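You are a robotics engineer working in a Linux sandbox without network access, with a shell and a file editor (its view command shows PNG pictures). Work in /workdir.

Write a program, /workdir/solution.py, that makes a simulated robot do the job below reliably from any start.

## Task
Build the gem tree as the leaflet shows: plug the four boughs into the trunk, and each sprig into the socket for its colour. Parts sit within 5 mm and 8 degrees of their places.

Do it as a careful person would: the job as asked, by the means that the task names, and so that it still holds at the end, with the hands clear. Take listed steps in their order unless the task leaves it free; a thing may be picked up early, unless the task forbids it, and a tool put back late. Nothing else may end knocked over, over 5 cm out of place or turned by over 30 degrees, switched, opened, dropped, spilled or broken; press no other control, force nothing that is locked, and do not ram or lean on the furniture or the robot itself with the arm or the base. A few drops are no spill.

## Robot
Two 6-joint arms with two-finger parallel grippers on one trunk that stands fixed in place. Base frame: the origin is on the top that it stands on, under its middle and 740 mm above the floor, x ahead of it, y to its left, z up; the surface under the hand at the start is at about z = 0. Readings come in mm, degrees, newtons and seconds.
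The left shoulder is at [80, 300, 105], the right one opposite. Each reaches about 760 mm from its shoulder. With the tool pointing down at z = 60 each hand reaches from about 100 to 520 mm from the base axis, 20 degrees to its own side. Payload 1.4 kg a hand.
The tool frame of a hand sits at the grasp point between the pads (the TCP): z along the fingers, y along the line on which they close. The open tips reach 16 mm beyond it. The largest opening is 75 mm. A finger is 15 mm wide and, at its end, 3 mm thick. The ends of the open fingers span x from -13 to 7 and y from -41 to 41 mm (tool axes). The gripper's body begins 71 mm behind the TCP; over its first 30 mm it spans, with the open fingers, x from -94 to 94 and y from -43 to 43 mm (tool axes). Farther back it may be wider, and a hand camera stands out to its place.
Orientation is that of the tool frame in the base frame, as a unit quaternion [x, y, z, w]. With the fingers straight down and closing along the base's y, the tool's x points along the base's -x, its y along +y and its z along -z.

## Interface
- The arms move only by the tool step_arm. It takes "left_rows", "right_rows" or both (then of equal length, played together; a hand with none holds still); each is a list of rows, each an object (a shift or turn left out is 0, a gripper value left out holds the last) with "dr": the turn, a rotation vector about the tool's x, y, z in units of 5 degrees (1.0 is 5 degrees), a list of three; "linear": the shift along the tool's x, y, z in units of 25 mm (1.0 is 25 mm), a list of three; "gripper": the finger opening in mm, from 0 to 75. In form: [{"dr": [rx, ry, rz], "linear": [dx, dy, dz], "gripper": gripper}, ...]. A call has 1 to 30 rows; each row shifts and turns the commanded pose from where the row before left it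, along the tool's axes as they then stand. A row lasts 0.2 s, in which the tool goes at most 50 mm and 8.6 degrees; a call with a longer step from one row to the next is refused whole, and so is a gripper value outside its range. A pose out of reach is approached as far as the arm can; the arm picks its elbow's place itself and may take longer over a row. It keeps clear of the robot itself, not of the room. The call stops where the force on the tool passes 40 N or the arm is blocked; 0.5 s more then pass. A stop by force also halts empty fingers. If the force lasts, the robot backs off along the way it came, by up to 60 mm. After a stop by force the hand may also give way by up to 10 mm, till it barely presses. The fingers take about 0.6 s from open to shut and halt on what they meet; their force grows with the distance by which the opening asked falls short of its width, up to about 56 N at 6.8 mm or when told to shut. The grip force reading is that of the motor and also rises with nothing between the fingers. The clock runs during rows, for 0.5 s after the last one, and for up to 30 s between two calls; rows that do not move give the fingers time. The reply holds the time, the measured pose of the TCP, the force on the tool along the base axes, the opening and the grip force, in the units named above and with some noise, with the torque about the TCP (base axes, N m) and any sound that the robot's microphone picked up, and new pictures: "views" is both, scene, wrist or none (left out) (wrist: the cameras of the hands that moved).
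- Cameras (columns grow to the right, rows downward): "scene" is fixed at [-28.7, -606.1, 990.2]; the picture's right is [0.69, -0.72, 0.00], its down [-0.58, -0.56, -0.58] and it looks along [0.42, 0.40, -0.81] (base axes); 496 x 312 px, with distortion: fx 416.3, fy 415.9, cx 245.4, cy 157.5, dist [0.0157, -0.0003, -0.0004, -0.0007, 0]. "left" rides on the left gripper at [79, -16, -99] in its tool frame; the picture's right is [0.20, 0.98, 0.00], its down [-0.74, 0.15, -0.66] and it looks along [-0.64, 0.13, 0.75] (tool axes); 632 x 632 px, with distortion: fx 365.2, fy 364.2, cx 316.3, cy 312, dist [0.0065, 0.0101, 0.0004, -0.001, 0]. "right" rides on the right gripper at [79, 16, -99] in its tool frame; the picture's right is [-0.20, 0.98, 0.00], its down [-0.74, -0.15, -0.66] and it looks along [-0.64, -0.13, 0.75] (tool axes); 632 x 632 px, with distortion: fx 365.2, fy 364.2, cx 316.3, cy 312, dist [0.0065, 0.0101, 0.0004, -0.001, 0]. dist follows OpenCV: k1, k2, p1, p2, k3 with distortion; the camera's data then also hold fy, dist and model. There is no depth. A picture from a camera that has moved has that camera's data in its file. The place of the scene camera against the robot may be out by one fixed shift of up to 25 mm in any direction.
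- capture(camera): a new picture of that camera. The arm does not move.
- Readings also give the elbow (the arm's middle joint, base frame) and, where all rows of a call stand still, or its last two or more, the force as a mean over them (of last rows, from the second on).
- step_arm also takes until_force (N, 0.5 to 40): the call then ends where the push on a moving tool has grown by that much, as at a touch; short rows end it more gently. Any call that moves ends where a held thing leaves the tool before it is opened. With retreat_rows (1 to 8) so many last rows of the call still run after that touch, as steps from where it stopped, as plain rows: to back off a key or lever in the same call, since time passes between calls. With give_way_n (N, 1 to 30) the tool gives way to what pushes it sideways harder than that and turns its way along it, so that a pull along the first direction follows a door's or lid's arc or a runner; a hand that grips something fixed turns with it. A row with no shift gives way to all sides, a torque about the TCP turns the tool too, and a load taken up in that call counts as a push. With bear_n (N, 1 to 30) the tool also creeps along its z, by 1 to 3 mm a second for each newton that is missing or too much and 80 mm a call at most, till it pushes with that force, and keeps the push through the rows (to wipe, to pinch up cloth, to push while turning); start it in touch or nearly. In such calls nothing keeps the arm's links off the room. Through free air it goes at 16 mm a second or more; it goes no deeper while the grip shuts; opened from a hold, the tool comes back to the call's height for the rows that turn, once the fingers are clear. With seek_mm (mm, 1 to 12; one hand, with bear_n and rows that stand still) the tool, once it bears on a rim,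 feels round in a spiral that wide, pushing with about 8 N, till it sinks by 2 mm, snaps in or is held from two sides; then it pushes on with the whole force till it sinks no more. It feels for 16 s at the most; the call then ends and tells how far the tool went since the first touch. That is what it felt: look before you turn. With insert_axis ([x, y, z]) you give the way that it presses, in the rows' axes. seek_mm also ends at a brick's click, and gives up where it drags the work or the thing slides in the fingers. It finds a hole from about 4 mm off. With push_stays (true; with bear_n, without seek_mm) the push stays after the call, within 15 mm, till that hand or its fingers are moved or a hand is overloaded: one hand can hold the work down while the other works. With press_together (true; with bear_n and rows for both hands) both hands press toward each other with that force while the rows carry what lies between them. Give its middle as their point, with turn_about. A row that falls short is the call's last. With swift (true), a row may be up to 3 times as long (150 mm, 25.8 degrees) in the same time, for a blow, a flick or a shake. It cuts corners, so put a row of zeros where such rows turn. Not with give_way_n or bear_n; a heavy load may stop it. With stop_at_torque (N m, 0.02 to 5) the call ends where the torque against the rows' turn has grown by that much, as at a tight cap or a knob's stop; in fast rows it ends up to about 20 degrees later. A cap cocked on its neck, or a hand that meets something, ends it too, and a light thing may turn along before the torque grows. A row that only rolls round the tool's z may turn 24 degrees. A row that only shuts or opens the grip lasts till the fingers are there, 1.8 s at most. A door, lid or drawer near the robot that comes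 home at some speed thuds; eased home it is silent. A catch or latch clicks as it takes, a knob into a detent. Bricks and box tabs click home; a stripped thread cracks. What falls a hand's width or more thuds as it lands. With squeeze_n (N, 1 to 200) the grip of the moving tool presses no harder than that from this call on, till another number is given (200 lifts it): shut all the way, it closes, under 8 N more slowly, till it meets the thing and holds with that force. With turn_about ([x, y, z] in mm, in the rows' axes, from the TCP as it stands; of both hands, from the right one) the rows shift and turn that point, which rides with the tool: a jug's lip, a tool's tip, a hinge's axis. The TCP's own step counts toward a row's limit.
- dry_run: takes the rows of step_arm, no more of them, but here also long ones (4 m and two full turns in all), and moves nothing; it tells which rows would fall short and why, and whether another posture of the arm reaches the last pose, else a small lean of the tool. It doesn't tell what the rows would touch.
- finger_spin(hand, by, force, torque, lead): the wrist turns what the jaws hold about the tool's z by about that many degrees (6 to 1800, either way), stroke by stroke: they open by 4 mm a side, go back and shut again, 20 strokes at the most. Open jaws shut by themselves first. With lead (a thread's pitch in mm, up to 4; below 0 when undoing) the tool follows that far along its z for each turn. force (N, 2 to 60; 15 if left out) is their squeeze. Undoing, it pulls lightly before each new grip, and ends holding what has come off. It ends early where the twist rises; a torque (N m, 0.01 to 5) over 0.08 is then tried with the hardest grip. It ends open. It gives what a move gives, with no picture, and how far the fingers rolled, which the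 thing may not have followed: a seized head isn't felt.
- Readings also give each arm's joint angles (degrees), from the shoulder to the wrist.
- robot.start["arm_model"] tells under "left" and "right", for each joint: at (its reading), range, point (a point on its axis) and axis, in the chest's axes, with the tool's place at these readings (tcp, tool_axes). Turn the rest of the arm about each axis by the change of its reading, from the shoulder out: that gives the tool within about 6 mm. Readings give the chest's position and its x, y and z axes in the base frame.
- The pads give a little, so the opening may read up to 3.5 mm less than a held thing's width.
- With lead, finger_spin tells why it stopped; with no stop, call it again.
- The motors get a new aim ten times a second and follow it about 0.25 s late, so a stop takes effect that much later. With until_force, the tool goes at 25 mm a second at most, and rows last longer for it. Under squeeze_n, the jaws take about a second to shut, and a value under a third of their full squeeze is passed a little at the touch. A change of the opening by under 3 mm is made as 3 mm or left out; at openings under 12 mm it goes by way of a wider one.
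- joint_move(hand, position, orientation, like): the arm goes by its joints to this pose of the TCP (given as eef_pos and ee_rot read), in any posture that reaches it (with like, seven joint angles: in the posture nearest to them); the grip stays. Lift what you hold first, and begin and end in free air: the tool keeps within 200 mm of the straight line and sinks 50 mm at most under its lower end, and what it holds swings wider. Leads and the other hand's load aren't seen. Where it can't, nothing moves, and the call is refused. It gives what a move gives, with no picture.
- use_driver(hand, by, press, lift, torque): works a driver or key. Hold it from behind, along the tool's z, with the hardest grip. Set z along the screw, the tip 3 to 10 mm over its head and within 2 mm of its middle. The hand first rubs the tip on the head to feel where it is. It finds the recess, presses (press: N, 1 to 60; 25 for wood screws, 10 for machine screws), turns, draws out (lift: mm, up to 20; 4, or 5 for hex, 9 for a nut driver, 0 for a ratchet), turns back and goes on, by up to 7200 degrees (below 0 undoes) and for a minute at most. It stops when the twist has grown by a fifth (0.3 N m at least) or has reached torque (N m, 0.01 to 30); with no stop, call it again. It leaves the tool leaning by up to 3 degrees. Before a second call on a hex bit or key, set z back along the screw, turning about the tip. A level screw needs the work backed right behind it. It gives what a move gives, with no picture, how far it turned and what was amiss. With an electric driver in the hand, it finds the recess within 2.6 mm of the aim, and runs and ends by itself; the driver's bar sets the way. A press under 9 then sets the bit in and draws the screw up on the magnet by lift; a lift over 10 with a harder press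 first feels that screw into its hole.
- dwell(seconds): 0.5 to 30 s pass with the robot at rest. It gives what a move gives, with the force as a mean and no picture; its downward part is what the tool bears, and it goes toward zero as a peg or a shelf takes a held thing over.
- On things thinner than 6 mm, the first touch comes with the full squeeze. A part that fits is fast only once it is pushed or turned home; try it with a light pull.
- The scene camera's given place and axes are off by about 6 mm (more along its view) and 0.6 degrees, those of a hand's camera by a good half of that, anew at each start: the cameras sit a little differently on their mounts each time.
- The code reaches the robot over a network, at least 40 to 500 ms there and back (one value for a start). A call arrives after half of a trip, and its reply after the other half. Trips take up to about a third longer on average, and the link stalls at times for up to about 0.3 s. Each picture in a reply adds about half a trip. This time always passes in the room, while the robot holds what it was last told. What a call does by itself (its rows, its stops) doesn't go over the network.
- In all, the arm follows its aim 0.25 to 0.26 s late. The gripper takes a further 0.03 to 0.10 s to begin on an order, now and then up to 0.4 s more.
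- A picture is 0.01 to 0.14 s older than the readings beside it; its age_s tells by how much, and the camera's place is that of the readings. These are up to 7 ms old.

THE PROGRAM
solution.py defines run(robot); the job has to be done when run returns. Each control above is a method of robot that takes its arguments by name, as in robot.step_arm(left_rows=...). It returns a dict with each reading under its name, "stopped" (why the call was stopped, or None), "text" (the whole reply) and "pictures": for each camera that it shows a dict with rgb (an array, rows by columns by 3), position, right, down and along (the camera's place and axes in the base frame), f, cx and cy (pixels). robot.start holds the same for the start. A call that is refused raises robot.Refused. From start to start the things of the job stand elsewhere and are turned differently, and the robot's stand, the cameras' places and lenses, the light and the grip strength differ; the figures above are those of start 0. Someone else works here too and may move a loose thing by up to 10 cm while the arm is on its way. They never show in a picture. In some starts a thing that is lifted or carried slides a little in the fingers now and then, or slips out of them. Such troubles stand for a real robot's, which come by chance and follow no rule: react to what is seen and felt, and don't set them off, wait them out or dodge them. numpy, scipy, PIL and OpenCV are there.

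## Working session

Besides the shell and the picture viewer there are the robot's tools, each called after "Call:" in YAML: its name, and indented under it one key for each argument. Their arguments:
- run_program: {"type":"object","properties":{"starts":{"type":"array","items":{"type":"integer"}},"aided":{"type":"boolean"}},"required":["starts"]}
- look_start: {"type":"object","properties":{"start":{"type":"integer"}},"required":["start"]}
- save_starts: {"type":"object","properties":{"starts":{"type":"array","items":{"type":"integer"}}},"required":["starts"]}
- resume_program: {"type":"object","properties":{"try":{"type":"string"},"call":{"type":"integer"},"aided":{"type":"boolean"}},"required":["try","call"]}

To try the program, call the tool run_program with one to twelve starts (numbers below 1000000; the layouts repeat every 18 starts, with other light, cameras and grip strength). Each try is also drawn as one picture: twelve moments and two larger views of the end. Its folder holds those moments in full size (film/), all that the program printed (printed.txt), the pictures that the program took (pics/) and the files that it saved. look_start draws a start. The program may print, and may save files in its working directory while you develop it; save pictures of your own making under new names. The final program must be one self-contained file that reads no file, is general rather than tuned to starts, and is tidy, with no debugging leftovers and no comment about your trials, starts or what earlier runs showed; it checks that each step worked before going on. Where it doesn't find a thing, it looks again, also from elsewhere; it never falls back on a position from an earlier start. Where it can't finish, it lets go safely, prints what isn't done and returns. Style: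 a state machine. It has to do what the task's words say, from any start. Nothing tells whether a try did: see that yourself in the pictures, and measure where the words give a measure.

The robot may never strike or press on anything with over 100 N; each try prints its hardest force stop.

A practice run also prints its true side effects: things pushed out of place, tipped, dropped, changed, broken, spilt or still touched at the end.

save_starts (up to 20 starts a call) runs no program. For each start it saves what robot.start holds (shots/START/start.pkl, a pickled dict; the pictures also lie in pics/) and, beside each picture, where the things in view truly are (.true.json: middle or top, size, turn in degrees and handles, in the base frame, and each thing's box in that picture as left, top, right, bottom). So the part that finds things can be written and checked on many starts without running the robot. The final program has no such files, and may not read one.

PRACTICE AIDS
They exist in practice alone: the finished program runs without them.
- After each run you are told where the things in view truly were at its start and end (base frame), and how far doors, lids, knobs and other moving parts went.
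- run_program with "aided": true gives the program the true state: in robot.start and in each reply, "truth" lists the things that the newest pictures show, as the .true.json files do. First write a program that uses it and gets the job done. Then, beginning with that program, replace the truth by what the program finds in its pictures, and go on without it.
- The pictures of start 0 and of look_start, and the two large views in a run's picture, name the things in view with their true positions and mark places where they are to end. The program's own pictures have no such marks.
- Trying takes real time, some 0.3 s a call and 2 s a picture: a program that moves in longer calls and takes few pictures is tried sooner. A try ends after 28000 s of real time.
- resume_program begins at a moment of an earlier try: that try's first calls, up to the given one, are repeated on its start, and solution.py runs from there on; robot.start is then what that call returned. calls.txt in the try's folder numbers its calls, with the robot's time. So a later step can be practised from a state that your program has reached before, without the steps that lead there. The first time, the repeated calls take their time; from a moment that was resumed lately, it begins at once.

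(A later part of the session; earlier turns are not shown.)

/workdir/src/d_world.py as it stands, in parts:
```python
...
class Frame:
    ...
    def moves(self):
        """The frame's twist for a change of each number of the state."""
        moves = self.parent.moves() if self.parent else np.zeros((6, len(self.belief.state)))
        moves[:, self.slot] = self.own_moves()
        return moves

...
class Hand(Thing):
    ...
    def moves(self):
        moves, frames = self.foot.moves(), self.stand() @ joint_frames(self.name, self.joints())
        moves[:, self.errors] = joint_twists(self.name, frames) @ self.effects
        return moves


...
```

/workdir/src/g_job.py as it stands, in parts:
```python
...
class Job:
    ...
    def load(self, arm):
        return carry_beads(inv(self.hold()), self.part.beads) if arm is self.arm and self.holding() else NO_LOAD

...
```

```bash
cd /workdir; cat src/e_plan.py
```

```text
# ---------------------------------------------------------------- room to move

class Field:
    """A grid that tells how far a point is from what is solid."""

    def __init__(self, low, high, step):
        self.low, self.step = np.array(low), step
        self.cells = np.moveaxis(np.mgrid[tuple(slice(a, b, step) for a, b in zip(low, high))], 0, -1).astype(np.int16)

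    def fill(self, solid):
        self.distances = ndimage.distance_transform_edt(~solid, self.step)
        return self

    def __call__(self, points):
        inside = np.clip(points, self.low, self.cells[-1, -1, -1])
        indices = np.moveaxis((inside - self.low) / self.step, -1, 0)
        return np.hypot(ndimage.map_coordinates(self.distances, indices, order=1), norm(points - inside, axis=-1))


def finger_field():
    """One finger of the shut hand, with its share of the gripper's body."""
    field = Field((-146, -40, -160), (58, 80, 66), 2)
    solid = np.zeros(field.cells.shape[:3], bool)
    for points in [part.points for part in hand_shape(0)[:8:2]] + [box((-88, -50, -110), (3, 26, -67))]:
        solid |= np.all([field.cells @ face[:3] + face[3] < 0.6 for face in ConvexHull(points).equations], 0)
    return field.fill(solid)


FINGER_FIELD = finger_field()
BODY_BEADS = np.vstack([grid((-68, -18), (-24, 24), [-88], [25]), [-44, 0, -128, 36],
                        [85, 17, -107, 20], np.linspace([0, 3, -136, 9], [64, 14, -116, 8], 5)])  # with the camera
LINK_BEADS = {1: np.linspace([0, 0, 0, 45], [0, 0, 264, 38], 7), 2: np.linspace([-55, 0, 20, 36], [-60, 0, 245, 34], 6),
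              3: np.array([[-45, 0, 37, 30], [-58, 0, 74, 34], [0, 0, 74, 35]])}
FOOT_BEADS = np.array([[0, 0, 10, 58], [0, 0, 55, 50]])
FINGER_BEADS = np.array([[0, 0, 4, 14], [-8, 0, -18, 30], [-32, 0, -48, 48]])
NO_LOAD = np.zeros((0, 4))
LOOKOUT = np.array([0.0, -27, 99, 80, 90, 0])
HIGH_LOOKOUT = np.array([0.0, -25, 80, 84, 90, 0])
PARKED = np.array([-45.0, -38, 92, 79, 90, 0])
LEANS = to_pose([[0, 0, 0, x, y, 0] for x, y in ((0, 0), (2, 0), (-2, 0), (0, 2), (0, -2))])
MAST_BEADS = np.array([[-20, 0, 20, 85]] + [[-20, 0, z, 45] for z in range(80, 640, 40)])


def finger_gaps(points, opening):
    """How far points, given in tool axes, are from the fingers."""
    return FINGER_FIELD(np.stack([points[..., X], abs(points[..., Y]) - opening / 2, points[..., Z]], -1))


def ground_gaps(thing, points):
    """How far points are from a board, or from the oval stone under the trunk."""
    local = abs(carry(inv(thing.pose()), points))
    beyond = local - thing.shape[0].points.max(0)
    if thing.name == "trunk":
        beyond[..., :2] = local[..., :2] * (1 - 1 / (norm(local[..., :2] / STONE[:2], axis=-1, keepdims=True) + 1e-6))
    return norm(np.maximum(beyond, 0), axis=-1) + np.minimum(beyond.max(-1), 0)


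def arm_beads(hand, joints):
    """The tool's poses, and spheres for the hand and wrist, for the forearm, and for the upper arm and its foot."""
    frames = hand.stand() @ np.array(joint_frames(hand.name, joints))
    body = carry_beads(frames[-1], BODY_BEADS * [1, SIDE[hand.name], 1, 1])
    upper, fore, wrist = (carry_beads(frames[k], rows) for k, rows in LINK_BEADS.items())
    foot = carry_beads(shift(z=-105) @ frames[0], FOOT_BEADS)
    return frames[-1], np.concatenate([body, wrist], -2), fore, np.concatenate([upper, foot], -2)


def robot_pieces(hand, other):
    """What of the robot may hide things from a hand's camera, in the base frame."""
    tool, *links = arm_beads(other, other.joints())
    balls = spheres(np.vstack([MAST_BEADS, *links, *arm_beads(hand, hand.joints())[2:]]))
    return [piece(points, OTHER, None) for points in [*balls] + [carry(tool, part.points) for part in other.shape]]


def map_clutter(world, views):
    """Where the pictures show neither bare table nor the job's things, something else stands.  It is taken
    to be as tall as the pictures allow, up to a height that grows with the distance from its rim."""
    field = Field((-150, -1000, 0), (900, 800, 380), 12)
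    cells, ground = field.cells, field.cells[:, :, 0]
    clear, covered = np.zeros(cells.shape[:3], bool), np.zeros(ground.shape[:2], bool)
    posts = [(MAST_BEADS[0, :3], 110)] + [(hand.foot.pose()[:3, 3], 85) for hand in world.hands.values()]
    for view in views:
        matcher = Matcher(view, world.things)
        known = cv2.dilate(matcher.draw().ids, np.ones((17, 17))) > 0
        patches = ndimage.label(cv2.blur(view.maps[TABLE], (5, 5)) > 100)[0]
        bare = (np.bincount(patches.ravel()) > 1500)[patches] & (patches > 0)
        points = carry(inv(matcher.camera), cells)
        pixels = view.project(points)
        seen = view.inside(pixels) & (points[..., Z] > 50)
        clear |= seen & view.at(bare, pixels)
        unexplained = seen[:, :, 0] & ~view.at(bare | known, pixels[:, :, 0]) & (points[:, :, 0, Z] < 700)
        for share in np.linspace(0, 0.5, 11):
            on_ray = ground + share * (matcher.camera[:3, 3] - ground)
            for post, radius in posts:
                unexplained &= norm((on_ray - post)[..., :2], axis=-1) > radius
        covered |= unexplained
    free = clear[:, :, 0].copy()
    for base in world.bases:
        if base.known():
            free |= ground_gaps(base, ground) < 25
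    covered = ndimage.binary_opening(covered & ~free, np.ones((3, 3)))
    to_free, to_covered = (ndimage.distance_transform_edt(~mask, field.step) for mask in (free, covered))
    heights = np.where(to_covered < np.minimum(to_free, 80), np.minimum(60 + 1.8 * to_free, 300), -1)
    world.clutter = field.fill((cells[..., Z] <= heights[..., None]) & ~np.logical_or.accumulate(clear, 2))
    inland = ndimage.distance_transform_edt(free)
    world.bare_spots = ground[inland >= np.percentile(inland[free], 55), :2]


class Room:
    """What one arm has to keep clear of, as things stand.
    For a plan to handle a part, that part is left out and the other arm is taken to be parked."""

    def __init__(self, world, hand, part=None):
        self.world, self.hand = world, hand
        things = [thing for thing in world.things if thing.known() and thing is not part and not thing.rides_on(hand)]
        self.grounds = [thing for thing in things if thing in world.bases]
        self.beads = np.vstack([carry_beads(thing.pose(), thing.beads) for thing in things] + [MAST_BEADS])
        for other in world.hands.values():
            if other is not hand:
                self.reserve(other, PARKED if part else other.joints())

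    def reserve(self, other, joints, load=NO_LOAD):
        """Keeps room for the other arm at these joint angles."""
        tool, *links = arm_beads(other, joints)
        self.beads = np.vstack([self.beads, *links, carry_beads(tool, np.vstack([FINGER_BEADS, load]))])

    def clearance(self, joints, opening, load=NO_LOAD):
        """For each row of joint angles, the least gap round the arm, its fingers and its load (beads in tool axes)."""
        tools, body, fore, upper = arm_beads(self.hand, joints)
        corners = np.vstack([part.points[4 * (k > 1):] for k, part in enumerate(hand_shape(opening)[:8])])
        small = carry_beads(tools, np.vstack([load, np.pad(corners, ((0, 0), (0, 1)))]))
        head = np.concatenate([body, small], 1)
        own = norm(head[:, :, None, :3] - upper[:, None, :, :3], axis=-1) - head[:, :, None, 3] - upper[:, None, :, 3]
        moving = np.concatenate([fore, head], 1)
        centres = moving[..., :3]
        to_grounds = [ground_gaps(ground, centres) for ground in self.grounds]
        gaps = np.min([centres[..., Z], self.world.clutter(centres)] + to_grounds, 0)
        solid = moving[0, :, 3] > 0
        to_beads = (cdist(centres[:, solid].reshape(-1, 3), self.beads[:, :3]) - self.beads[:, 3]).min(1)
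        gaps[:, solid] = np.minimum(gaps[:, solid], to_beads.reshape(len(joints), -1))
        near = self.beads[cdist(self.beads[:, :3], tools[:, :3, 3]).min(1) - self.beads[:, 3] < 170]
        to_fingers = finger_gaps(carry(inv(tools), near[:, :3]), opening) - near[:, 3]
        return np.min([(gaps - moving[..., 3]).min(1), 2 * (own.min((1, 2)) - 6), to_fingers.min(1, initial=99)], 0)

    def gap_round(self, part, seat):
        """How much room a part would have in a seat."""
        own = carry_beads(seat.pose(), part.beads)
        gaps = [(cdist(own[:, :3], self.beads[:, :3]) - self.beads[:, 3]).min(1), self.world.clutter(own[:, :3])]
        gaps += [ground_gaps(ground, own[:, :3]) for ground in self.grounds if ground is not seat.holder]
        return np.min(gaps - own[:, 3])

    def sight(self, tools, opening, points, extra=NO_LOAD, slack=0):
        """For each tool pose, the share of these points that its camera would see, with some slack past things."""
        cameras = tools @ CAMERA[self.hand.name]
        eyes, blockers = cameras[:, None, :3, 3], np.vstack([self.beads, extra])
        rays = points - eyes
        lengths = norm(rays, axis=-1, keepdims=True)
        rays /= lengths
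        offsets = blockers[:, :3] - eyes
        along = np.clip(rays @ offsets.swapaxes(1, 2), 0, lengths - 10)
        apart = np.sum(offsets ** 2, -1)[:, None] - 2 * along * (rays @ offsets.swapaxes(1, 2)) + along ** 2
        hidden = (apart < (0.85 * blockers[:, 3] + np.clip((lengths - along - 15) / 6, 0, slack)) ** 2).any(-1)
        for share in np.linspace(0.3, 1, 24):
            hidden |= finger_gaps(carry(inv(tools), eyes + share * lengths * rays), opening) < 1.2
        return np.mean(~hidden & (angle_between(rays, cameras[:, None, :3, Z]) < 38), 1)

    def within_limits(self, joints):
        return np.clip(joints, *(self.hand.limits() + [[1.5], [-1.5]]))

    def raised(self, joints, lifts):
        """Joint angles that hold the tool higher, drawing it back or tilting it where the arm can't follow."""
        poses, higher = shift(z=lifts) @ tool_pose(self.hand.name, joints), joints
        heading = np.radians(joints[..., 0] * SIDE[self.hand.name])
        for back in (90, 40, 15, 6, 0):
            nearer = solve_joints(self.hand.name, shift(-back * np.cos(heading), -back * np.sin(heading)) @ poses)
            higher = np.where(nearer[..., [ELBOW]] > self.hand.limits()[0, ELBOW] + 1, nearer, higher)
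        return self.within_limits(higher)

    def overlook(self, pose, lift, opening, load, points):
        """Joint angles for a lift above a pose, drawn back as far as it takes to keep some points in sight."""
        backs = np.array([0, 0.3, 0.6, 0.9])
        x, y = -lift * np.outer((pose @ CAMERA[self.hand.name])[:2, Z], backs)
        joints = self.hand.joints_for(shift(x, y) @ pose)
        joints = self.raised(np.where(np.isnan(joints).any(1, keepdims=True), joints[0], joints), lift)
        seen = self.sight(self.hand.stand() @ tool_pose(self.hand.name, joints), opening, points)
        return joints[np.argmax(seen - 0.1 * backs + np.minimum(self.clearance(joints, opening, load), 25) / 10)]

    def reachable(self, poses, lift):
        return self.hand.joint_room(self.hand.joints_for(np.array([poses, shift(z=lift) @ poses]))).min(0)

    def costs(self, poses, lift, opening, least_gap=0):
        """For each pose, the cost of going straight up from it by a lift; infinite if that can't be done.
        Dear are narrow gaps, joints near their limits, a long reach, and poses in which something went wrong."""
        room, costs = self.reachable(poses, lift), np.full(len(poses), np.inf)
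        good = np.flatnonzero(room > 1)
        if len(good):
            poses = poses[good]
            joints = self.hand.joints_for(shift(z=[0, lift / 2, lift])[:, None] @ poses)
            gaps = np.array([self.clearance(rows, opening) for rows in [*joints, self.raised(joints[-1], 25)]]).min(0)
            strain = 3 * np.exp(-room[good] / 4) + 0.5 * np.sum(((joints[0, :, 4:] - [90, 0]) / [45, 100]) ** 2, 1)
            strain += (norm(poses[:, :2, 3] - self.hand.foot.anchor[:2, 3], axis=1) / 450) ** 4
            strain += 2 * np.sum(self.reachable(poses @ LEANS[1:, None], lift) < 1, 0)
            for mishap in self.hand.mishaps:
                apart = to_vector(inv(mishap) @ poses) / [60, 60, 60, 20, 20, 20]
                strain += 3 * np.exp(-np.sum(apart ** 2, 1))
            costs[good] = np.where(gaps > least_gap, 10 * np.exp(-gaps / 4) + np.exp(-gaps / 20) + strain, np.inf)
        return costs

    def route(self, goal, opening, load):
        """Joint angles to go through to a goal, or None.  The gap kept grows with the distance from both ends."""
        ends = np.array([self.hand.joints(), goal])
        end_gaps, end_places = self.clearance(ends, opening, load), tool_pose(self.hand.name, ends)[:, :3, 3]

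        def passable(joints, margin):
            away = cdist(tool_pose(self.hand.name, joints)[:, :3, 3], end_places)
            needed = np.minimum((end_gaps - 2 + margin / 150 * away).min(1), margin)
            return self.clearance(joints, opening, load) >= needed

        for margin, scatter in ((25, 10), (15, 20), (10, 30), (6, 15)):
            ladders = np.array([self.raised(end, np.array([20, 45, 80, 120, 170, 230])) for end in ends])
            shares, rungs = RNG.uniform(0, 1, (70, 1)), RNG.integers(6, size=(2, 70))
            between = shares * ladders[0, rungs[0]] + (1 - shares) * ladders[1, rungs[1]]
            nodes = np.vstack([*ladders, self.within_limits(between + RNG.normal(0, scatter, (70, 6)))])
            nodes = np.vstack([ends, nodes[passable(nodes, margin)]])
            scaled = nodes * [6, 6, 5, 3, 3, 2]
            lengths, checked = cdist(scaled, scaled) + 20, set()
            for _ in range(150):
                distances, following = dijkstra(lengths, indices=1, return_predecessors=True)
                if np.isinf(distances[0]):
                    break
                path = [0]
                while path[-1] != 1:
                    path.append(following[path[-1]])
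                for a, b in set(zip(path, path[1:])) - checked:
                    if not passable(np.linspace(nodes[a], nodes[b], 2 + int(lengths[a, b] / 10)), margin).all():
                        lengths[a, b] = lengths[b, a] = np.inf
                        break
                    checked.add((a, b))
                else:
                    return nodes[path[1:]]
        return None


# ---------------------------------------------------------------- grips

def sprig_grips(height, pitches, leans, backs=(0,)):
    """Tool poses in a sprig's frame, at this height of it, with the cost of each."""
    pitch, lean, back = grid(pitches, leans, backs).T
    grips = shift(z=height) @ turn(X, lean) @ turn(Y, 180 - pitch) @ shift(z=-back)
    return grips, ((pitch - 25) / 25) ** 2 + abs(lean) / 4 + back / 2


def bough_grips(kind):
    """Tool poses in a bough's frame, on one of its cups, with the cost of each.
    Dear is a peg far from the line on which the fingers close, since the bough pivots easily about that line."""
    heading, pitch = grid(range(0, 360, 6), range(-24, 81, 6)).T
    round_cup = shift(z=-9) @ turn(Z, heading) @ turn(Y, 180 - pitch) @ shift(x=1, z=-2)
    grips, own = (shift(*bough_cups(kind).T)[:, None] @ round_cup).reshape(-1, 4, 4), beads(bough_shape(kind))
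    points = carry(inv(grips), own[:, :3])
    jutting = abs(points[..., Y]) + own[:, 3] > CUP[0] + 1
    gaps = np.min([np.where(jutting, finger_gaps(points, opening) - own[:, 3], 99) for opening in (10, 18, 26)], (0, 2))
    levers = np.cross(grips[:, :3, 3], grips[:, :3, Y])[:, Z]
    costs = norm(grips[:, :2, 3], axis=1) / 70 + (levers / 50) ** 2 + 5 * np.exp(-gaps / 2)
    return grips[gaps > 1.5], costs[gaps > 1.5]


def handling(grips, spins, **sizes):
    return SimpleNamespace(grips=grips[0], costs=grips[1], spins=turn(Z, np.array(spins)), **sizes)


SPRIG_SIZES = dict(spins=range(0, 360, 10), peg=16, weight=0.25)
BALL_SIZES = dict(SPRIG_SIZES, approach=53, width=40, release=47, firm=35)
PEG_SIZES = dict(SPRIG_SIZES, approach=22, width=6.5, release=16, firm=25)
BOUGH_SIZES = dict(spins=[0], peg=20, approach=25, width=10, release=19, firm=45)
HANDLING = {"sprig": handling(sprig_grips(BALL[2], range(12, 85, 6), (-12, 0, 12)), **BALL_SIZES),
            "long": handling(bough_grips("long"), weight=0.7, **BOUGH_SIZES),
            "short": handling(bough_grips("short"), weight=0.55, **BOUGH_SIZES)}
# Ways to move a fallen sprig that can't be plugged in from where it lies: by its ball from any side, and by its peg.
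SALVAGE = [handling(sprig_grips(BALL[2], range(20, 171, 15), range(-24, 25, 12), (0, 8)), **BALL_SIZES),
           handling(sprig_grips(-8, range(60, 151, 15), (-8, 0, 8), (0, 6)), **PEG_SIZES)]
LIGHT_SQUEEZE = 12
MOUTH = np.array([(0, 0, z) for z in (-12, -5, 1, 4, 10, 17)])  # what is to be seen at a seat, in its frame
STAND_OFF = 8


def place_costs(room, part, way, seat, grips, least_gap=0):
    """The tool poses, for each grip and spin, that put a part in a seat, and their costs."""
    poses = (seat @ way.spins @ grips[:, None]).reshape(-1, 4, 4)
    costs = room.costs(poses, way.peg + STAND_OFF, way.release, least_gap)
    good, above = np.isfinite(costs), shift(z=way.peg + 3)
    if good.any():
        tools, load = above @ poses[good], carry_beads(above @ seat, part.beads)
        seen = room.sight(tools, way.width, carry(seat, MOUTH), load)
        steep = angle_between((tools @ CAMERA[room.hand.name])[:, :3, 3] - seat[:3, 3], seat[:3, Z])
        costs[good] += 8 * (1 - seen) ** 2 + 2 * (1 - seen) + ((steep - 42) / 30) ** 2
    return poses.reshape(len(grips), -1, 4, 4), costs.reshape(len(grips), -1)


def pick_costs(room, part, way, grips, least_gap=0):
    """The tool poses, for each grip and spin, that take a part where it is, and their costs."""
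    poses = part.pose() @ way.spins @ grips[:, None]
    costs = room.costs(poses.reshape(-1, 4, 4), way.peg + STAND_OFF, way.approach, least_gap)
    return poses, costs.reshape(len(grips), -1)


def cheapest_pick(hand, part, way, seat, poses, costs):
    grip = inv(part.pose()) @ poses.reshape(-1, 4, 4)[costs.argmin()]
    return SimpleNamespace(cost=costs.min(), hand=hand, part=part, way=way, seat=seat, grip=grip)


def plan_picks(world, hand, parts, seats):
    """For each seat and part that this hand can bring together, the cheapest grip."""
    way, room = HANDLING[parts[0].kind], Room(world, hand, parts[0])

    def in_reach(poses):
        tools = np.array(poses)[:, None, None] @ way.spins @ way.grips[:, None]
        return (room.reachable(tools, way.peg + STAND_OFF) > 1).any((0, 2))

    usable = np.flatnonzero(in_reach([seat.pose() for seat in seats]) & in_reach([part.pose() for part in parts]))
    if not len(usable):
        return
    grips = way.grips[usable]
    picks = [pick_costs(Room(world, hand, part), part, way, grips) for part in parts]
    for seat in seats:
        costs = way.costs[usable] + place_costs(room, parts[0], way, seat.pose(), grips)[1].min(1)
        for part, (poses, pick) in zip(parts, picks):
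            yield cheapest_pick(hand, part, way, seat, poses, pick + costs[:, None])


def plan_salvage(world, hand, part, seat):
    """Grips on a fallen part, whether or not they serve to put it in its seat."""
    for way in SALVAGE if part.kind == "sprig" else [HANDLING[part.kind]]:
        poses, costs = pick_costs(Room(world, hand, part), part, way, way.grips, -4)
        yield cheapest_pick(hand, part, way, seat, poses, costs + way.costs[:, None] / 2)


def plan_look(room, points, opening, distance, earlier):
    """The cost and joint angles of the best look at these points from about this far, unlike the earlier ones."""
    hand, middle = room.hand, points.mean(0)
    heading, pitch, spread = RNG.uniform(0, [360, 60, 1], (1500, 3)).T
    far = distance * (0.85 + 1.8 * spread ** 2)
    sighted = carry(CAMERA[hand.name], far[:, None] * [0, -0.34, 0.94])
    tools = shift(*middle) @ turn(Z, heading) @ turn(Y, 180 - pitch) @ shift(*-sighted.T)
    joints = hand.joints_for(tools)
    good = hand.joint_room(joints) > 5
    if not good.any():
        return np.inf, None
    tools, joints = tools[good], joints[good]
    seen = 0.7 * room.sight(tools, opening, points) + 0.3 * room.sight(tools, opening, points, slack=7)
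    costs = 10 * (1 - seen) + 2 * far[good] / distance + norm(joints - hand.joints(), axis=1) / 200
    for eye in earlier:
        costs += 4 * np.exp(-angle_between((tools @ CAMERA[hand.name])[:, :3, 3] - middle, eye - middle) / 30)
    costs[room.clearance(joints, opening) < 35] = np.inf
    return costs.min(), joints[costs.argmin()]
```

```bash
cd /workdir; sed -n 530,600p runs/024_start0/log.txt | cut -c1-260; cat dev/log.py dev/slip1.py dev/few.py
```

```text
   pic 175l all 0.86/202 part 0.89/8 holder 0.84/108 tip [-2.7 -2.3  7.7] rot [-0.8 -0.   0. ] slid [10.   2.1 -4.2  5.7 -0.2 -1.7] doubt 0.56
     slide miss [-0.6  2.5 -2.8] F [-4.2 -9.2 15.5]
     slide miss [-0.5  2.4 -1.7] F [-4.9 -8.8 15.3]
     slide miss [-0.5  2.  -4.1] F [-4.9 -8.3 17.2]
     slide miss [-0.6  2.2 -2.6] F [-4.5 -8.6 15.5]
     slide miss [-0.7  2.  -1.3] F [-3.4 -9.1 15.4]
     slide miss [-0.6  2.  -3. ] F [-4.2 -8.9 16.8]
   pic 176r all 0.75/745 part 0.67/2 holder 0.86/240 tip [-2.6 -2.2  7.6] rot [-0.7 -0.   0. ] slid [10.   2.1 -4.1  5.6 -0.1 -1.7] doubt 0.60
   pic 177l all 0.88/199 part 0.90/9 holder 0.87/109 tip [-2.6 -2.3  7.7] rot [-0.7  0.1  0. ] slid [10.2  2.1 -4.3  5.5 -0.1 -1.6] doubt 0.56
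     slide miss [-0.9  2.8 -1.7] F [-5.2 -9.  16.3]
     slide miss [-1.   2.2 -1.4] F [-4.1 -9.1 16.4]
     slide miss [-0.9  2.1 -3.9] F [-4.1 -7.9 16.3]
     slide miss [-0.7  2.3 -1.2] F [-5.  -9.4 16.9]
     slide miss [-0.7  2.3 -3.2] F [-4.6 -8.4 16. ]
     slide miss [-0.7  2.2 -1.4] F [-4.  -9.9 16.9]
   pic 178r all 0.72/771 part 0.50/1 holder 0.84/239 tip [-2.5 -2.8  7.8] rot [-0.5  0.1 -0. ] slid [10.1  2.1 -4.3  5.5 -0.1 -1.6] doubt 0.60
   pic 179l all 0.84/204 part 0.91/10 holder 0.81/109 tip [-2.6 -2.6  7.8] rot [-0.8  0.1 -0. ] slid [10.1  2.1 -4.3  5.4 -0.  -1.9] doubt 0.56
     slide miss [-1.   2.8 -3.8] F [-4.5 -9.4 17.5]
     slide miss [-0.9  2.5 -3.3] F [-5.  -9.  16.7]
     slide miss [-0.8  2.6 -3.2] F [-4.7 -9.9 17.3]
     slide miss [-1.1  2.3 -3.2] F [-4.3 -9.6 18.7]
     slide miss [-0.9  2.5 -3.3] F [-3.5 -9.7 18.5]
     slide miss [-0.9  2.4 -3.2] F [-4.2 -9.7 18.6]
   pic 180r all 0.76/748 part 0.50/1 holder 0.84/238 tip [-2.7 -2.3  7.7] rot [-0.7  0.   0. ] slid [10.   2.1 -4.2  5.3  0.  -1.9] doubt 0.62
   pic 181l all 0.84/206 part 0.88/8 holder 0.86/112 tip [-2.7 -2.3  7.7] rot [-0.7 -0.   0. ] slid [10.2  2.2 -4.3  5.8 -0.  -1.9] doubt 0.58
  SETBACK the green sprig can't be lined up
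recover t=969 real=1207 right open 4.2
resume t=971 real=1210 right open 4.2
put_back t=971 real=1210 right open 4.2
bring t=971 real=1215 right open 4.2
lay_down t=971 real=1230 right open 4.2
  SETBACK the right arm stopped: stopped in row 17 (right hand): the held thing left the tool; the commanded pose is now the measured one
recover t=988 real=1237 right open 0.5
  SETBACK a move of the right arm was refused: row 1 steps farther than a row can; nothing moved
resume t=992 real=1239 right open 16.4
choose t=992 real=1239 right open 16.4
search t=992 real=1239 right open 16.4
  SETBACK a move of the right arm was refused: row 1 steps farther than a row can; nothing moved
recover t=992 real=1240 right open 16.4
  SETBACK a move of the right arm was refused: row 1 steps farther than a row can; nothing moved
resume t=994 real=1241 right open 47.3
choose t=994 real=1241 right open 47.3
search t=994 real=1241 right open 47.3
  SETBACK a move of the right arm was refused: row 1 steps farther than a row can; nothing moved
recover t=994 real=1242 right open 47.3
  SETBACK a move of the right arm was refused: row 1 steps farther than a row can; nothing moved
resume t=995 real=1243 right open 47.3
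survey t=995 real=1243 right open 47.3
  SETBACK a move of the right arm was refused: row 1 steps farther than a row can; nothing moved
recover t=995 real=1246 right open 47.3
  SETBACK a move of the right arm was refused: row 1 steps farther than a row can; nothing moved
resume t=1000 real=1248 right open 47.3
choose t=1000 real=1248 right open 47.3
search t=1000 real=1248 right open 47.3
  SETBACK a move of the right arm was refused: row 1 steps farther than a row can; nothing moved
recover t=1000 real=1252 right open 47.3
  SETBACK a move of the right arm was refused: row 1 steps farther than a row can; nothing moved
resume t=1005 real=1253 right open 47.3
choose t=1005 real=1253 right open 47.3
search t=1005 real=1253 right open 47.3
  SETBACK a move of the right arm was refused: row 1 steps farther than a row can; nothing moved
recover t=1005 real=1254 right open 47.3
  SETBACK a move of the right arm was refused: row 1 steps farther than a row can; nothing moved
resume t=1007 real=1255 right open 47.3
choose t=1007 real=1255 right open 47.3
reach t=1007 real=1259 right open 47.3 green sprig grip [-0.  0. 32.] tilt 30 
  SETBACK a move of the right arm was refused: row 1 steps farther than a row can; nothing moved
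recover t=1007 real=1263 right open 47.3
  SETBACK a move of the right arm was refused: row 1 steps farther than a row can; nothing moved
resume t=1012 real=1265 right open 53.3
choose t=1012 real=1265 right open 53.3


import pickle,time
np.set_printoptions(precision=1,suppress=True,linewidth=200)
LOG=open('log.txt','w');T0=time.time();JOB=[]
def L(*a): print(*a,file=LOG,flush=True)
def _snap(W): return dict(belief=W.belief.save(),things=[(None if t.parent is None else 'table' if t.parent is W.table else t.parent.name if isinstance(t.parent,Hand) else W.things.index(t.parent),t.anchor,t.plugged,t.sort) for t in W.things],readings={n:h.reading for n,h in W.hands.items()},casts={n:list(h.eye.casts) for n,h in W.hands.items()})
_init=Job.__init__
def _i(self,robot): _init(self,robot);JOB.append(self)
Job.__init__=_i
_pic=Job.view
def _p(j,self):
    v=_pic(j,self);_p.n=v.n=getattr(_p,'n',0)+1;p=dict(self.reply['pictures'][self.name]);p['rgb']=cv2.imencode('.png',np.ascontiguousarray(p['rgb']))[1]
    pickle.dump(dict(hand=self.name,pic=p,reading=self.hand.reading,t=self.reply['t'],snap=_snap(j.world),part=j.world.things.index(j.part) if j.part else None,truth=self.reply.get('truth')),open(f'shot{_p.n:03d}.pkl','wb'));return v
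Job.view=_p
def _td(self):
    moves = self.part.point_moves(self.peg_end(), self.seat.holder)[:2]
    return np.sqrt(np.trace(moves @ self.world.belief.cov @ moves.T))
Job.tip_doubt=_td
_obs=World.observe
def _o(self,view,doubts=None):
    j=JOB[0];st=[t.pose() if t.known() else None for t in self.things];a=_obs(self,view,doubts);p=j.part
    pickle.dump(dict(snap=_snap(self)),open(f'after{view.n:03d}.pkl','wb'))
    x=f'   pic {view.n}{view.hand.name[0]} all {a.share(self.things):.2f}/{a.due(self.things):.0f}'+''.join(f' MISSING {t.name}' for t in a.missing)
    x+=''.join(f' MOVED {t.name} {difference(s,t.pose()):.0f}' for t,s in zip(self.things,st) if s is not None and t.known() and t in self.bases+[p] and difference(s,t.pose())>4)
    if p and p.known():
        x+=f' part {a.share([p]):.2f}/{a.due([p]):.0f}'
        if j.holding() or j.seat.part is p:
            o=j.seat.offset(p);x+=f' holder {a.share([j.seat.holder]):.2f}/{a.due([j.seat.holder]):.0f} tip {carry(o,[(0,0,-j.way.peg)])[0]} rot {to_vector(turn(Z,-heading(o)*(p.kind=="sprig"))@o)[3:]}'
            if j.holding() and j.grip is not None: x+=f' slid {to_vector(inv(j.grip)@j.hold())} doubt {j.tip_doubt():.2f}'
        elif j.grip is not None: x+=f' off {to_vector(inv(p.pose()@j.grip)@j.arm.hand.pose())}'
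    L(x);return a
World.observe=_o
_sl=Arm.slide
def _s(self,goal,*a,**k):
    _sl(self,goal,*a,**k);L('     slide miss',self.miss(goal),'F',np.array(self.reply[self.name+'_force']))
Arm.slide=_s
_st=Arm.stir
def _str(self,*a,**k):
    t=JOB[0].tip();_st(self,*a,**k);L('     stir',t,'->',JOB[0].tip())
Arm.stir=_str
_send=Arm.send;MOVES=[]
def _sd(self,aims,*a,**k):
    j0=self.joints.copy()
    try: _send(self,aims,*a,**k)
    finally:
        MOVES.append(dict(hand=self.name,aims=np.array(aims),before=j0,after=self.joints.copy(),lag=self.lag.state.copy(),text=self.reply['text'] if self.reply['stopped'] or 'short' in self.reply['text'] else '',force=self.reply[self.name+'_force'],state=STATE[0],t=self.reply['t']));pickle.dump(MOVES,open('moves.pkl','wb'))
Arm.send=_sd;STATE=['']
def _wrap(f):
    def g(self):
        STATE[0]=f.__name__
        L(f'{f.__name__} t={self.arm.reply["t"]:.0f} real={time.time()-T0:.0f} {self.arm.name} open {self.arm.opening}'+(f' {self.part.name} grip {self.grip[:3,3]} tilt {180-angle_between(self.grip[:3,2],np.eye(3)[2]):.0f} {"" if self.seat.sort else "SPARE"}' if f.__name__=='reach' else ''))
        if f.__name__=='choose': pickle.dump(self.world.clutter.distances.astype(np.float32),open('clutter.pkl','wb'))
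        try: return f(self)
        except Setback as e: L('  SETBACK',e);raise
    g.__name__=f.__name__;return g
for _n in 'survey study_trunk choose reach grasp lift bring hover align enter push_home release recover resume finish search inspect put_back lay_down'.split():
    if hasattr(Job,_n): setattr(Job,_n,_wrap(getattr(Job,_n)))


_i2=Job.__init__
def _i3(self,robot):
    _i2(self,robot);self.rs=np.random.default_rng(int(abs(robot.start['left_eef_pos'][0])*10+7));self.n_carry=0
    self.slip_at=set([int(self.rs.integers(1,5))]*int(self.rs.random()<0.4)+list(self.rs.choice(np.arange(5,18),2,replace=False)));L('SLIPS AT',self.slip_at)
Job.__init__=_i3
_lf=Job.lift
def lift(self): self.n_carry+=1;return _lf(self)
Job.lift=lift
_tr=Job.travel
def _travel(self,arm,goal):
    if arm is self.arm and self.holding() and STATE[0]=='bring' and self.n_carry in self.slip_at:
        self.slip_at.discard(self.n_carry)
        corners=np.vstack([arm.hand.joints(),Room(self.world,arm.hand).route(goal,max(arm.opening,arm.grip),self.load(arm))])
        path=np.vstack([np.linspace(a,b,2+int(abs(b-a).max()))[1:] for a,b in zip(corners,corners[1:])])
        k=int(len(path)*self.rs.uniform(0,0.5))
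        if k>2: arm.follow(path[:k])
        L('  SETBACK DROP',self.part.name,self.part.pose()[:3,3],'pic',_p.n)
        arm.set_grip(self.way.approach+5)
        raise Setback('emulated slip')
    _tr(self,arm,goal)
Job.travel=_travel
Job.SETBACKS=30
Job.SETBACKS=20
```

```bash
cd /workdir; cat > /tmp/q.py <<'E'
import pickle,numpy as np
np.set_printoptions(precision=2,suppress=True,linewidth=220)
M=pickle.load(open('runs/024_start0/moves.pkl','rb'))
k=[i for i,m in enumerate(M) if m['state']=='lay_down'][-1]
for i in range(k-14,k+6):
    m=M[i];print(i,m['hand'],m['state'],len(m['aims']),'t',m['t'],'\n  before',m['before'],'a0',m['aims'][0],'aN',m['aims'][-1],'after',m['after'],'\n  lag',m['lag'][:18],m['text'][:150])
E
python3 /tmp/q.py; grep -n "SETBACK\|^reach\|^put_back\|^lay_down" runs/024_start0/log.txt | head -70 | cut -c1-170
```

```text
529 right align 2 t 954.9 
  before [ 51.72   1.17 126.39  -3.8  151.1   26.8 ] a0 [ 53.57   5.61 128.34   1.67 137.07  29.9 ] aN [ 53.61   5.61 128.34   1.67 136.87  30.73] after [ 51.67   0.89 126.3   -3.7  151.11  27.  ] 
  lag [  1.49   4.45   1.53   4.92 -12.96   3.1    0.     0.01   0.09   0.64   0.53   0.     0.03  -0.02   0.05   0.32   0.25   0.09] 
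530 right align 2 t 955.9 
  before [ 51.67   0.89 126.3   -3.7  151.11  27.  ] a0 [ 53.59   5.98 128.25   1.77 136.99  30.14] aN [ 53.63   6.07 128.84   1.77 136.78  30.14] after [ 51.72   1.16 126.31  -3.68 151.12  26.89] 
  lag [  1.51   4.45   1.53   4.92 -13.05   3.14   0.     0.01   0.09   0.64   0.53   0.     0.03  -0.02   0.05   0.32   0.25   0.09] 
531 right align 2 t 956.9 
  before [ 51.72   1.16 126.31  -3.68 151.12  26.89] a0 [ 53.63   6.07 128.84   1.77 136.78  30.14] aN [ 53.63   6.07 128.84   1.77 136.78  30.14] after [ 51.72   1.16 126.31  -3.68 151.12  26.89] 
  lag [  1.53   4.45   1.55   4.92 -13.14   3.14   0.     0.01   0.09   0.64   0.53   0.     0.03  -0.02   0.05   0.32   0.25   0.09] 
532 left align 2 t 958.9 
  before [ 16.22  17.41  68.9   76.6   34.19 -69.8 ] a0 [ 16.24  17.67  68.86  76.42  34.08 -69.96] aN [ 16.24  17.67  68.86  76.42  34.08 -69.96] after [ 16.22  17.41  68.9   76.6   34.19 -69.8 ] 
  lag [ 0.02  0.2  -0.2   0.05 -0.24 -0.22  0.    0.04 -0.    0.01 -0.07  0.   -0.19 -0.26  0.02 -0.07 -0.26 -0.21] 
533 right align 3 t 960.3 
  before [ 51.74   1.19 126.31  -3.69 151.2   26.9 ] a0 [ 53.7    6.52 127.43   3.3  138.05  31.11] aN [ 53.89   7.06 126.91   4.3  138.05  31.9 ] after [ 51.77   1.63 125.3   -2.   151.5   27.6 ] 
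  lag [  1.53   4.45   1.55   4.92 -13.14   3.14   0.     0.01   0.09   0.64   0.53   0.     0.03  -0.02   0.05   0.32   0.25   0.09] 
534 right align 2 t 961.5 
  before [ 51.77   1.63 125.3   -2.   151.5   27.6 ] a0 [ 53.82   6.94 127.3    3.47 138.34  31.84] aN [ 53.92   7.1  127.3    3.47 137.5   32.09] after [ 51.87   1.81 125.24  -1.98 151.91  28.19] 
  lag [  1.57   4.53   1.56   4.93 -13.14   3.29   0.     0.01   0.09   0.64   0.53   0.     0.03  -0.02   0.05   0.32   0.25   0.09] 
535 right align 2 t 962.5 
  before [ 51.87   1.81 125.24  -1.98 151.91  28.19] a0 [ 53.88   7.04 127.24   3.5  137.62  31.52] aN [ 53.94   7.13 127.83   3.5  137.42  31.52] after [ 51.9    1.84 125.25  -1.98 151.99  28.1 ] 
  lag [  1.6    4.58   1.56   4.93 -13.24   3.32   0.     0.01   0.09   0.64   0.54   0.     0.03  -0.02   0.05   0.32   0.25   0.09] 
536 right align 2 t 963.5 
  before [ 51.9    1.84 125.25  -1.98 151.99  28.1 ] a0 [ 53.91   7.08 127.27   3.5  137.55  31.42] aN [ 53.96   7.16 127.86   3.5  137.33  31.42] after [ 51.92   1.93 125.24  -2.19 152.09  28.1 ] 
  lag [  1.62   4.61   1.59   4.93 -13.34   3.32   0.     0.01   0.09   0.64   0.54   0.     0.03  -0.02   0.05   0.32   0.25   0.09] 
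537 right align 2 t 964.5 
  before [ 51.92   1.93 125.24  -2.19 152.09  28.1 ] a0 [ 53.93   7.13 127.28   4.22 137.47  31.42] aN [ 53.98   7.18 127.88   4.31 137.22  31.42] after [ 51.95   1.91 125.28  -2.21 152.2   28.1 ] 
  lag [  1.64   4.64   1.62   4.93 -13.45   3.32   0.     0.01   0.09   0.64   0.54   0.     0.03  -0.02   0.05   0.32   0.25   0.09] 
538 right align 2 t 965.5 
  before [ 51.95   1.91 125.28  -2.21 152.2   28.1 ] a0 [ 53.6    7.15 127.34   4.26 137.38  31.43] aN [ 53.99   7.21 127.34   4.36 137.09  31.43] after [ 51.97   2.01 125.12  -1.99 152.31  28.2 ] 
  lag [  1.65   4.66   1.64   4.99 -13.58   3.32   0.     0.01   0.09   0.64   0.54   0.     0.03  -0.02   0.05   0.32   0.25   0.09] 
539 right align 2 t 966.5 
  before [ 51.97   2.01 125.12  -1.99 152.31  28.2 ] a0 [ 53.99   7.21 127.34   4.36 137.09  31.43] aN [ 53.99   7.21 127.34   4.36 137.09  31.43] after [ 51.98   2.02 125.11  -2.   152.3   28.2 ] 
  lag [  1.66   4.67   1.64   5.   -13.73   3.32   0.     0.01   0.09   0.64   0.55   0.     0.03  -0.02   0.05   0.32   0.25   0.09] 
540 left align 2 t 968.7 
  before [ 16.22  17.41  68.9   76.6   34.19 -69.8 ] a0 [ 16.24  17.67  68.86  76.42  34.08 -69.96] aN [ 16.24  17.67  68.86  76.42  34.08 -69.96] after [ 16.22  17.41  68.9   76.6   34.19 -69.8 ] 
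  lag [ 0.02  0.2  -0.2   0.05 -0.24 -0.22  0.    0.04 -0.    0.01 -0.07  0.   -0.19 -0.26  0.02 -0.07 -0.26 -0.21] 
541 right recover 7 t 970.9 
  before [ 51.98   2.02 125.11  -2.   152.3   28.2 ] a0 [ 53.99   7.21 127.34   4.36 137.09  31.43] aN [ 53.99   7.21 127.34   4.36 137.09  31.43] after [ 51.98   2.02 125.11  -2.   152.3   28.2 ] 
  lag [  1.66   4.67   1.64   5.   -13.73   3.32   0.     0.01   0.09   0.64   0.55   0.     0.03  -0.02   0.05   0.32   0.25   0.09] 
542 left bring 30 t 982.8 
  before [ 16.22  17.41  68.9   76.6   34.19 -69.8 ] a0 [ 15.52  17.03  69.3   76.65  34.71 -69.22] aN [-44.73 -37.46  91.27  81.2   88.24  -1.98] after [-45.13 -37.49  91.1   81.    87.73  -2.61] 
  lag [ 0.02  0.2  -0.2   0.05 -0.24 -0.22  0.    0.04 -0.    0.01 -0.07  0.   -0.19 -0.26  0.02 -0.07 -0.26 -0.21] 
543 right lay_down 28 t 987.9 
  before [ 51.98   2.02 125.11  -2.   152.3   28.2 ] a0 [ 53.64   5.44 125.81   5.34 137.42  30.05] aN [  2.95 -10.79 147.66  46.66 110.66 -18.65] after [ 24.01 -12.92 121.62  51.94 120.09  -4.2 ] 
  lag [  1.66   4.67   1.64   5.   -13.73   3.32   0.     0.01   0.09   0.64   0.55   0.     0.03  -0.02   0.05   0.32   0.25   0.09] t: 987.9
left_eef_pos: [177.1, 411.0, 307.9]
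left_ee_rot: [-0.327, 0.863, 0.139, 0.36]
left_force: [0.7, 0.8, 1.0]
left_wrist_torque: [-0.05, 0.03, -0
544 right recover 7 t 989.9 
  before [ 24.01 -12.92 121.62  51.94 120.09  -4.2 ] a0 [ 24.01 -12.92 121.62  51.94 120.09  -4.2 ] aN [ 24.01 -12.92 121.62  51.94 120.09  -4.2 ] after [ 24.1  -12.92 121.8   51.92 120.1   -4.2 ] 
  lag [  1.66   4.67   1.64   5.   -13.73   3.32   0.     0.01   0.09   0.64   0.55   0.     0.03  -0.02   0.05   0.32   0.25   0.09] 
545 right recover 4 t 991.5 
  before [ 24.1  -12.92 121.8   51.92 120.1   -4.2 ] a0 [ 24.01 -12.92 121.62  51.94 120.09  -4.2 ] aN [ 24.01 -12.92 121.62  51.94 120.09  -4.2 ] after [ 24.14 -12.93 121.78  51.92 120.08  -4.2 ] 
  lag [  1.66   4.67   1.64   5.   -13.73   3.32   0.     0.01   0.09   0.64   0.55   0.     0.03  -0.02   0.05   0.32   0.25   0.09] 
546 right recover 5 t 991.5 
  before [ 24.14 -12.93 121.78  51.92 120.08  -4.2 ] a0 [ 25.81  -8.84 122.2   59.44 106.24  -0.88] aN [ 25.81  -9.05 118.22  63.62 106.24  -0.88] after [ 24.14 -12.93 121.78  51.92 120.08  -4.2 ] 
  lag [  1.66   4.67   1.64   5.   -13.73   3.32   0.     0.01   0.09   0.64   0.55   0.     0.03  -0.02   0.05   0.32   0.25   0.09] 
547 right search 14 t 991.5 
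  before [ 24.14 -12.93 121.78  51.92 120.08  -4.2 ] a0 [ 25.81  -8.79 122.33  59.26 106.24  -0.88] aN [ 35.74 -36.68 148.73  42.24 110.47  41.34] after [ 24.14 -12.93 121.78  51.92 120.08  -4.2 ] 
  lag [  1.66   4.67   1.64   5.   -13.73   3.32   0.     0.01   0.09   0.64   0.55   0.     0.03  -0.02   0.05   0.32   0.25   0.09] 
548 right recover 4 t 993.5 
  before [ 24.14 -12.93 121.78  51.92 120.08  -4.2 ] a0 [ 24.01 -12.92 121.62  51.94 120.09  -4.2 ] aN [ 24.01 -12.92 121.62  51.94 120.09  -4.2 ] after [ 23.89 -13.39 121.71  52.1  121.1   -4.3 ] 
  lag [  1.66   4.67   1.64   5.   -13.73   3.32   0.     0.01   0.09   0.64   0.55   0.     0.03  -0.02   0.05   0.32   0.25   0.09] 
15:reach t=79 real=110 right open 74.9 long bough grip [ 51.6 -32.2  38.1] tilt 36 
52:reach t=154 real=200 right open 19.5 long bough grip [ 53.8 -33.6  38.7] tilt 18 
63:  SETBACK DROP long bough [ 540.3 -360.8   86.1] pic 27
64:  SETBACK emulated slip
73:reach t=206 real=242 right open 19.0 long bough grip [ 54.9 -33.7  37.7] tilt 48 
114:reach t=272 real=327 right open 19.5 short bough grip [36.1 32.1 39.1] tilt 48 
149:reach t=341 real=404 right open 19.2 short bough grip [38.8 32.7 39.7] tilt 30 
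184:reach t=406 real=483 right open 19.5 green sprig grip [-0.  0. 32.] tilt 30 
195:  SETBACK DROP green sprig [177.1   9.6  59.3] pic 75
196:  SETBACK emulated slip
207:reach t=468 real=539 right open 47.3 green sprig grip [-3.  -5.2 -8. ] tilt 90 
236:  SETBACK the green sprig stands on the rim
252:  SETBACK the green sprig stands on the rim
269:  SETBACK the green sprig stands on the rim
286:  SETBACK the green sprig stands on the rim
302:  SETBACK the green sprig stands on the rim
305:put_back t=617 real=727 right open 8.6
307:lay_down t=617 real=744 right open 8.6
315:reach t=656 real=769 right open 21.6 green sprig grip [ 2.   5.4 -6.4] tilt 75 
384:  SETBACK the green sprig can't be lined up
439:  SETBACK the green sprig can't be lined up
494:  SETBACK the green sprig can't be lined up
500:  SETBACK the long bough has moved
555:  SETBACK the green sprig can't be lined up
558:put_back t=971 real=1210 right open 4.2
560:lay_down t=971 real=1230 right open 4.2
561:  SETBACK the right arm stopped: stopped in row 17 (right hand): the held thing left the tool; the commanded pose is now the measured one
563:  SETBACK a move of the right arm was refused: row 1 steps farther than a row can; nothing moved
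567:  SETBACK a move of the right arm was refused: row 1 steps farther than a row can; nothing moved
569:  SETBACK a move of the right arm was refused: row 1 steps farther than a row can; nothing moved
573:  SETBACK a move of the right arm was refused: row 1 steps farther than a row can; nothing moved
575:  SETBACK a move of the right arm was refused: row 1 steps farther than a row can; nothing moved
578:  SETBACK a move of the right arm was refused: row 1 steps farther than a row can; nothing moved
580:  SETBACK a move of the right arm was refused: row 1 steps farther than a row can; nothing moved
584:  SETBACK a move of the right arm was refused: row 1 steps farther than a row can; nothing moved
586:  SETBACK a move of the right arm was refused: row 1 steps farther than a row can; nothing moved
590:  SETBACK a move of the right arm was refused: row 1 steps farther than a row can; nothing moved
592:  SETBACK a move of the right arm was refused: row 1 steps farther than a row can; nothing moved
595:reach t=1007 real=1259 right open 47.3 green sprig grip [-0.  0. 32.] tilt 30 
596:  SETBACK a move of the right arm was refused: row 1 steps farther than a row can; nothing moved
598:  SETBACK a move of the right arm was refused: row 1 steps farther than a row can; nothing moved
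601:reach t=1012 real=1270 right open 53.3 green sprig grip [-0.  0. 32.] tilt 30 
602:  SETBACK a move of the right arm was refused: row 1 steps farther than a row can; nothing moved
604:  SETBACK a move of the right arm was refused: row 1 steps farther than a row can; nothing moved
607:reach t=1018 real=1281 right open 53.3 green sprig grip [-0.  0. 32.] tilt 30 
608:  SETBACK a move of the right arm was refused: row 1 steps farther than a row can; nothing moved
610:  SETBACK a move of the right arm was refused: row 1 steps farther than a row can; nothing moved
614:  SETBACK a move of the right arm was refused: row 1 steps farther than a row can; nothing moved
616:  SETBACK a move of the right arm was refused: row 1 steps farther than a row can; nothing moved
620:  SETBACK a move of the right arm was refused: row 1 steps farther than a row can; nothing moved
622:  SETBACK a move of the right arm was refused: row 1 steps farther than a row can; nothing moved
625:  SETBACK a move of the right arm was refused: row 1 steps farther than a row can; nothing moved
627:  SETBACK a move of the right arm was refused: row 1 steps farther than a row can; nothing moved
631:  SETBACK a move of the right arm was refused: row 1 steps farther than a row can; nothing moved
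633:  SETBACK a move of the right arm was refused: row 1 steps farther than a row can; nothing moved
637:  SETBACK a move of the right arm was refused: row 1 steps farther than a row can; nothing moved
639:  SETBACK a move of the right arm was refused: row 1 steps farther than a row can; nothing moved
643:  SETBACK a move of the right arm was refused: row 1 steps farther than a row can; nothing moved
645:  SETBACK a move of the right arm was refused: row 1 steps farther than a row can; nothing moved
649:  SETBACK a move of the right arm was refused: row 1 steps farther than a row can; nothing moved
651:  SETBACK a move of the right arm was refused: row 1 steps farther than a row can; nothing moved
655:  SETBACK a move of the right arm was refused: row 1 steps farther than a row can; nothing moved
657:  SETBACK a move of the right arm was refused: row 1 steps farther than a row can; nothing moved
661:  SETBACK a move of the right arm was refused: row 1 steps farther than a row can; nothing moved
663:  SETBACK a move of the right arm was refused: row 1 steps farther than a row can; nothing moved
667:  SETBACK a move of the right arm was refused: row 1 steps farther than a row can; nothing moved
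669:  SETBACK a move of the right arm was refused: row 1 steps farther than a row can; nothing moved
```

```bash
cd /workdir; cat > /tmp/q.py <<'E'
import pickle,numpy as np,glob
np.set_printoptions(precision=2,suppress=True,linewidth=220)
for d in sorted(glob.glob('runs/02[234]_*')):
    try: M=pickle.load(open(d+'/moves.pkl','rb'))
    except Exception as e: continue
    free=[m for m in M if m['state'] in('reach','bring','hover','align','survey','study_trunk','search','grasp')]
    e=np.array([m['aims'][-1]-m['after'] for m in free]);l=np.array([m['lag'][:18] for m in M])
    print(d[5:],'rest max',abs(l[:,:6]).max(0),'miss p99',np.percentile(abs(e),99,axis=0),'max',abs(e).max(0))
E
python3 /tmp/q.py
```

```text
022_start100 rest max [0.91 0.61 0.82 0.48 0.69 0.56] miss p99 [1.45 1.03 0.97 0.89 1.11 1.08] max [2.17 1.2  1.08 1.07 1.89 1.31]
022_start106 rest max [1.29 0.45 0.64 0.42 0.65 0.96] miss p99 [2.41 1.16 1.42 1.08 1.61 2.04] max [3.06 1.24 1.54 1.14 1.88 2.54]
022_start11 rest max [1.66 0.5  1.86 0.8  0.91 1.15] miss p99 [2.67 1.05 1.29 1.12 1.95 1.79] max [5.02 1.19 2.77 1.5  3.13 3.36]
022_start2 rest max [0.54 0.69 2.57 1.23 0.37 0.36] miss p99 [0.52 1.31 3.24 1.76 0.81 0.65] max [0.58 2.65 5.27 2.41 0.9  0.68]
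022_start90 rest max [0.63 0.44 0.72 0.59 0.5  0.41] miss p99 [0.71 1.51 1.57 1.48 0.82 0.95] max [0.94 1.68 2.49 1.89 0.94 1.04]
022_start91 rest max [0.51 0.6  0.75 0.44 0.43 0.45] miss p99 [0.99 1.28 2.04 1.3  0.92 1.16] max [31.03 11.25 14.46 18.6  13.31 40.16]
022_start95 rest max [0.54 0.47 0.65 0.44 0.31 0.67] miss p99 [0.84 1.22 1.43 1.34 0.82 1.07] max [0.87 1.3  1.77 1.44 0.89 1.29]
022_start97 rest max [0.27 0.53 1.16 0.5  0.32 0.35] miss p99 [0.6  1.23 1.47 1.16 0.87 0.97] max [0.81 1.37 2.29 1.23 0.99 1.05]
023_start0 rest max [0.77 1.   1.78 1.03 0.77 0.72] miss p99 [1.05 1.83 2.55 1.41 0.94 1.04] max [42.73  2.46  4.76  3.39  2.02  1.65]
023_start1 rest max [0.79 0.92 1.83 0.47 0.43 0.69] miss p99 [1.48 1.59 2.05 1.62 0.92 1.41] max [1.7  1.96 2.42 1.94 1.19 1.54]
023_start10 rest max [0.89 0.79 1.63 1.04 0.73 1.53] miss p99 [1.4  1.36 2.02 1.72 1.19 1.59] max [1.5  1.65 2.71 1.79 1.35 5.42]
023_start11 rest max [0.74 2.67 1.27 3.78 1.08 0.85] miss p99 [1.23 4.88 3.01 6.88 2.25 1.7 ] max [1.65 5.99 3.62 8.34 2.63 3.01]
023_start2 rest max [0.87 1.52 4.75 2.33 0.67 0.71] miss p99 [0.69 2.5  4.62 2.66 0.97 0.85] max [ 1.23  5.48 10.59  5.55  1.12  1.04]
023_start5 rest max [2.09 0.91 2.45 1.28 1.62 1.07] miss p99 [2.22 1.82 3.29 1.9  2.35 1.7 ] max [16.56 33.79 13.68 30.24  9.62  7.41]
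023_start6 rest max [1.37 1.37 1.8  1.22 0.98 0.47] miss p99 [1.57 1.11 2.66 1.97 1.51 0.93] max [1.87 1.31 3.25 2.23 1.61 1.19]
023_start7 rest max [0.73 0.84 1.96 0.84 0.64 0.8 ] miss p99 [1.28 1.68 2.45 1.4  0.97 1.05] max [2.   2.08 4.88 2.63 1.24 1.16]
024_start0 rest max [ 1.66  4.67  1.82  5.77 14.16  3.32] miss p99 [22.73 30.95 27.72  9.2  31.78 29.47] max [34.65 41.11 42.17 41.52 44.32 70.98]
024_start21 rest max [0.75 1.76 4.13 2.05 0.61 0.49] miss p99 [0.73 1.74 4.3  2.47 1.02 0.9 ] max [1.49 3.43 6.05 3.79 1.06 1.17]
024_start22 rest max [3.4  2.02 6.31 2.07 3.87 2.38] miss p99 [1.64 3.01 3.83 2.52 2.45 1.64] max [7.11 4.96 9.13 4.54 6.7  4.65]
024_start26 rest max [1.66 0.69 1.56 0.88 1.5  1.07] miss p99 [1.1  1.62 1.84 1.76 1.41 1.37] max [1.46 1.9  2.69 2.28 1.88 1.58]
024_start30 rest max [1.44 0.71 1.61 0.8  0.89 1.46] miss p99 [1.93 1.34 2.48 1.31 1.06 2.04] max [2.14 1.69 2.99 1.55 1.27 2.19]
024_start49 rest max [0.5  0.73 1.48 1.15 0.73 0.64] miss p99 [0.79 1.39 1.89 1.98 1.43 1.01] max [3.38 2.03 2.84 2.46 1.63 1.31]
024_start6 rest max [0.75 0.61 0.86 0.62 0.53 0.62] miss p99 [0.93 1.81 2.68 1.34 0.94 1.14] max [1.21 2.55 4.95 1.9  1.39 1.16]
024_start81 rest max [1.07 1.04 2.43 1.21 0.84 0.74] miss p99 [1.35 1.53 2.49 1.88 1.32 1.39] max [12.54  2.09 26.37 23.98 19.8  43.99]
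```

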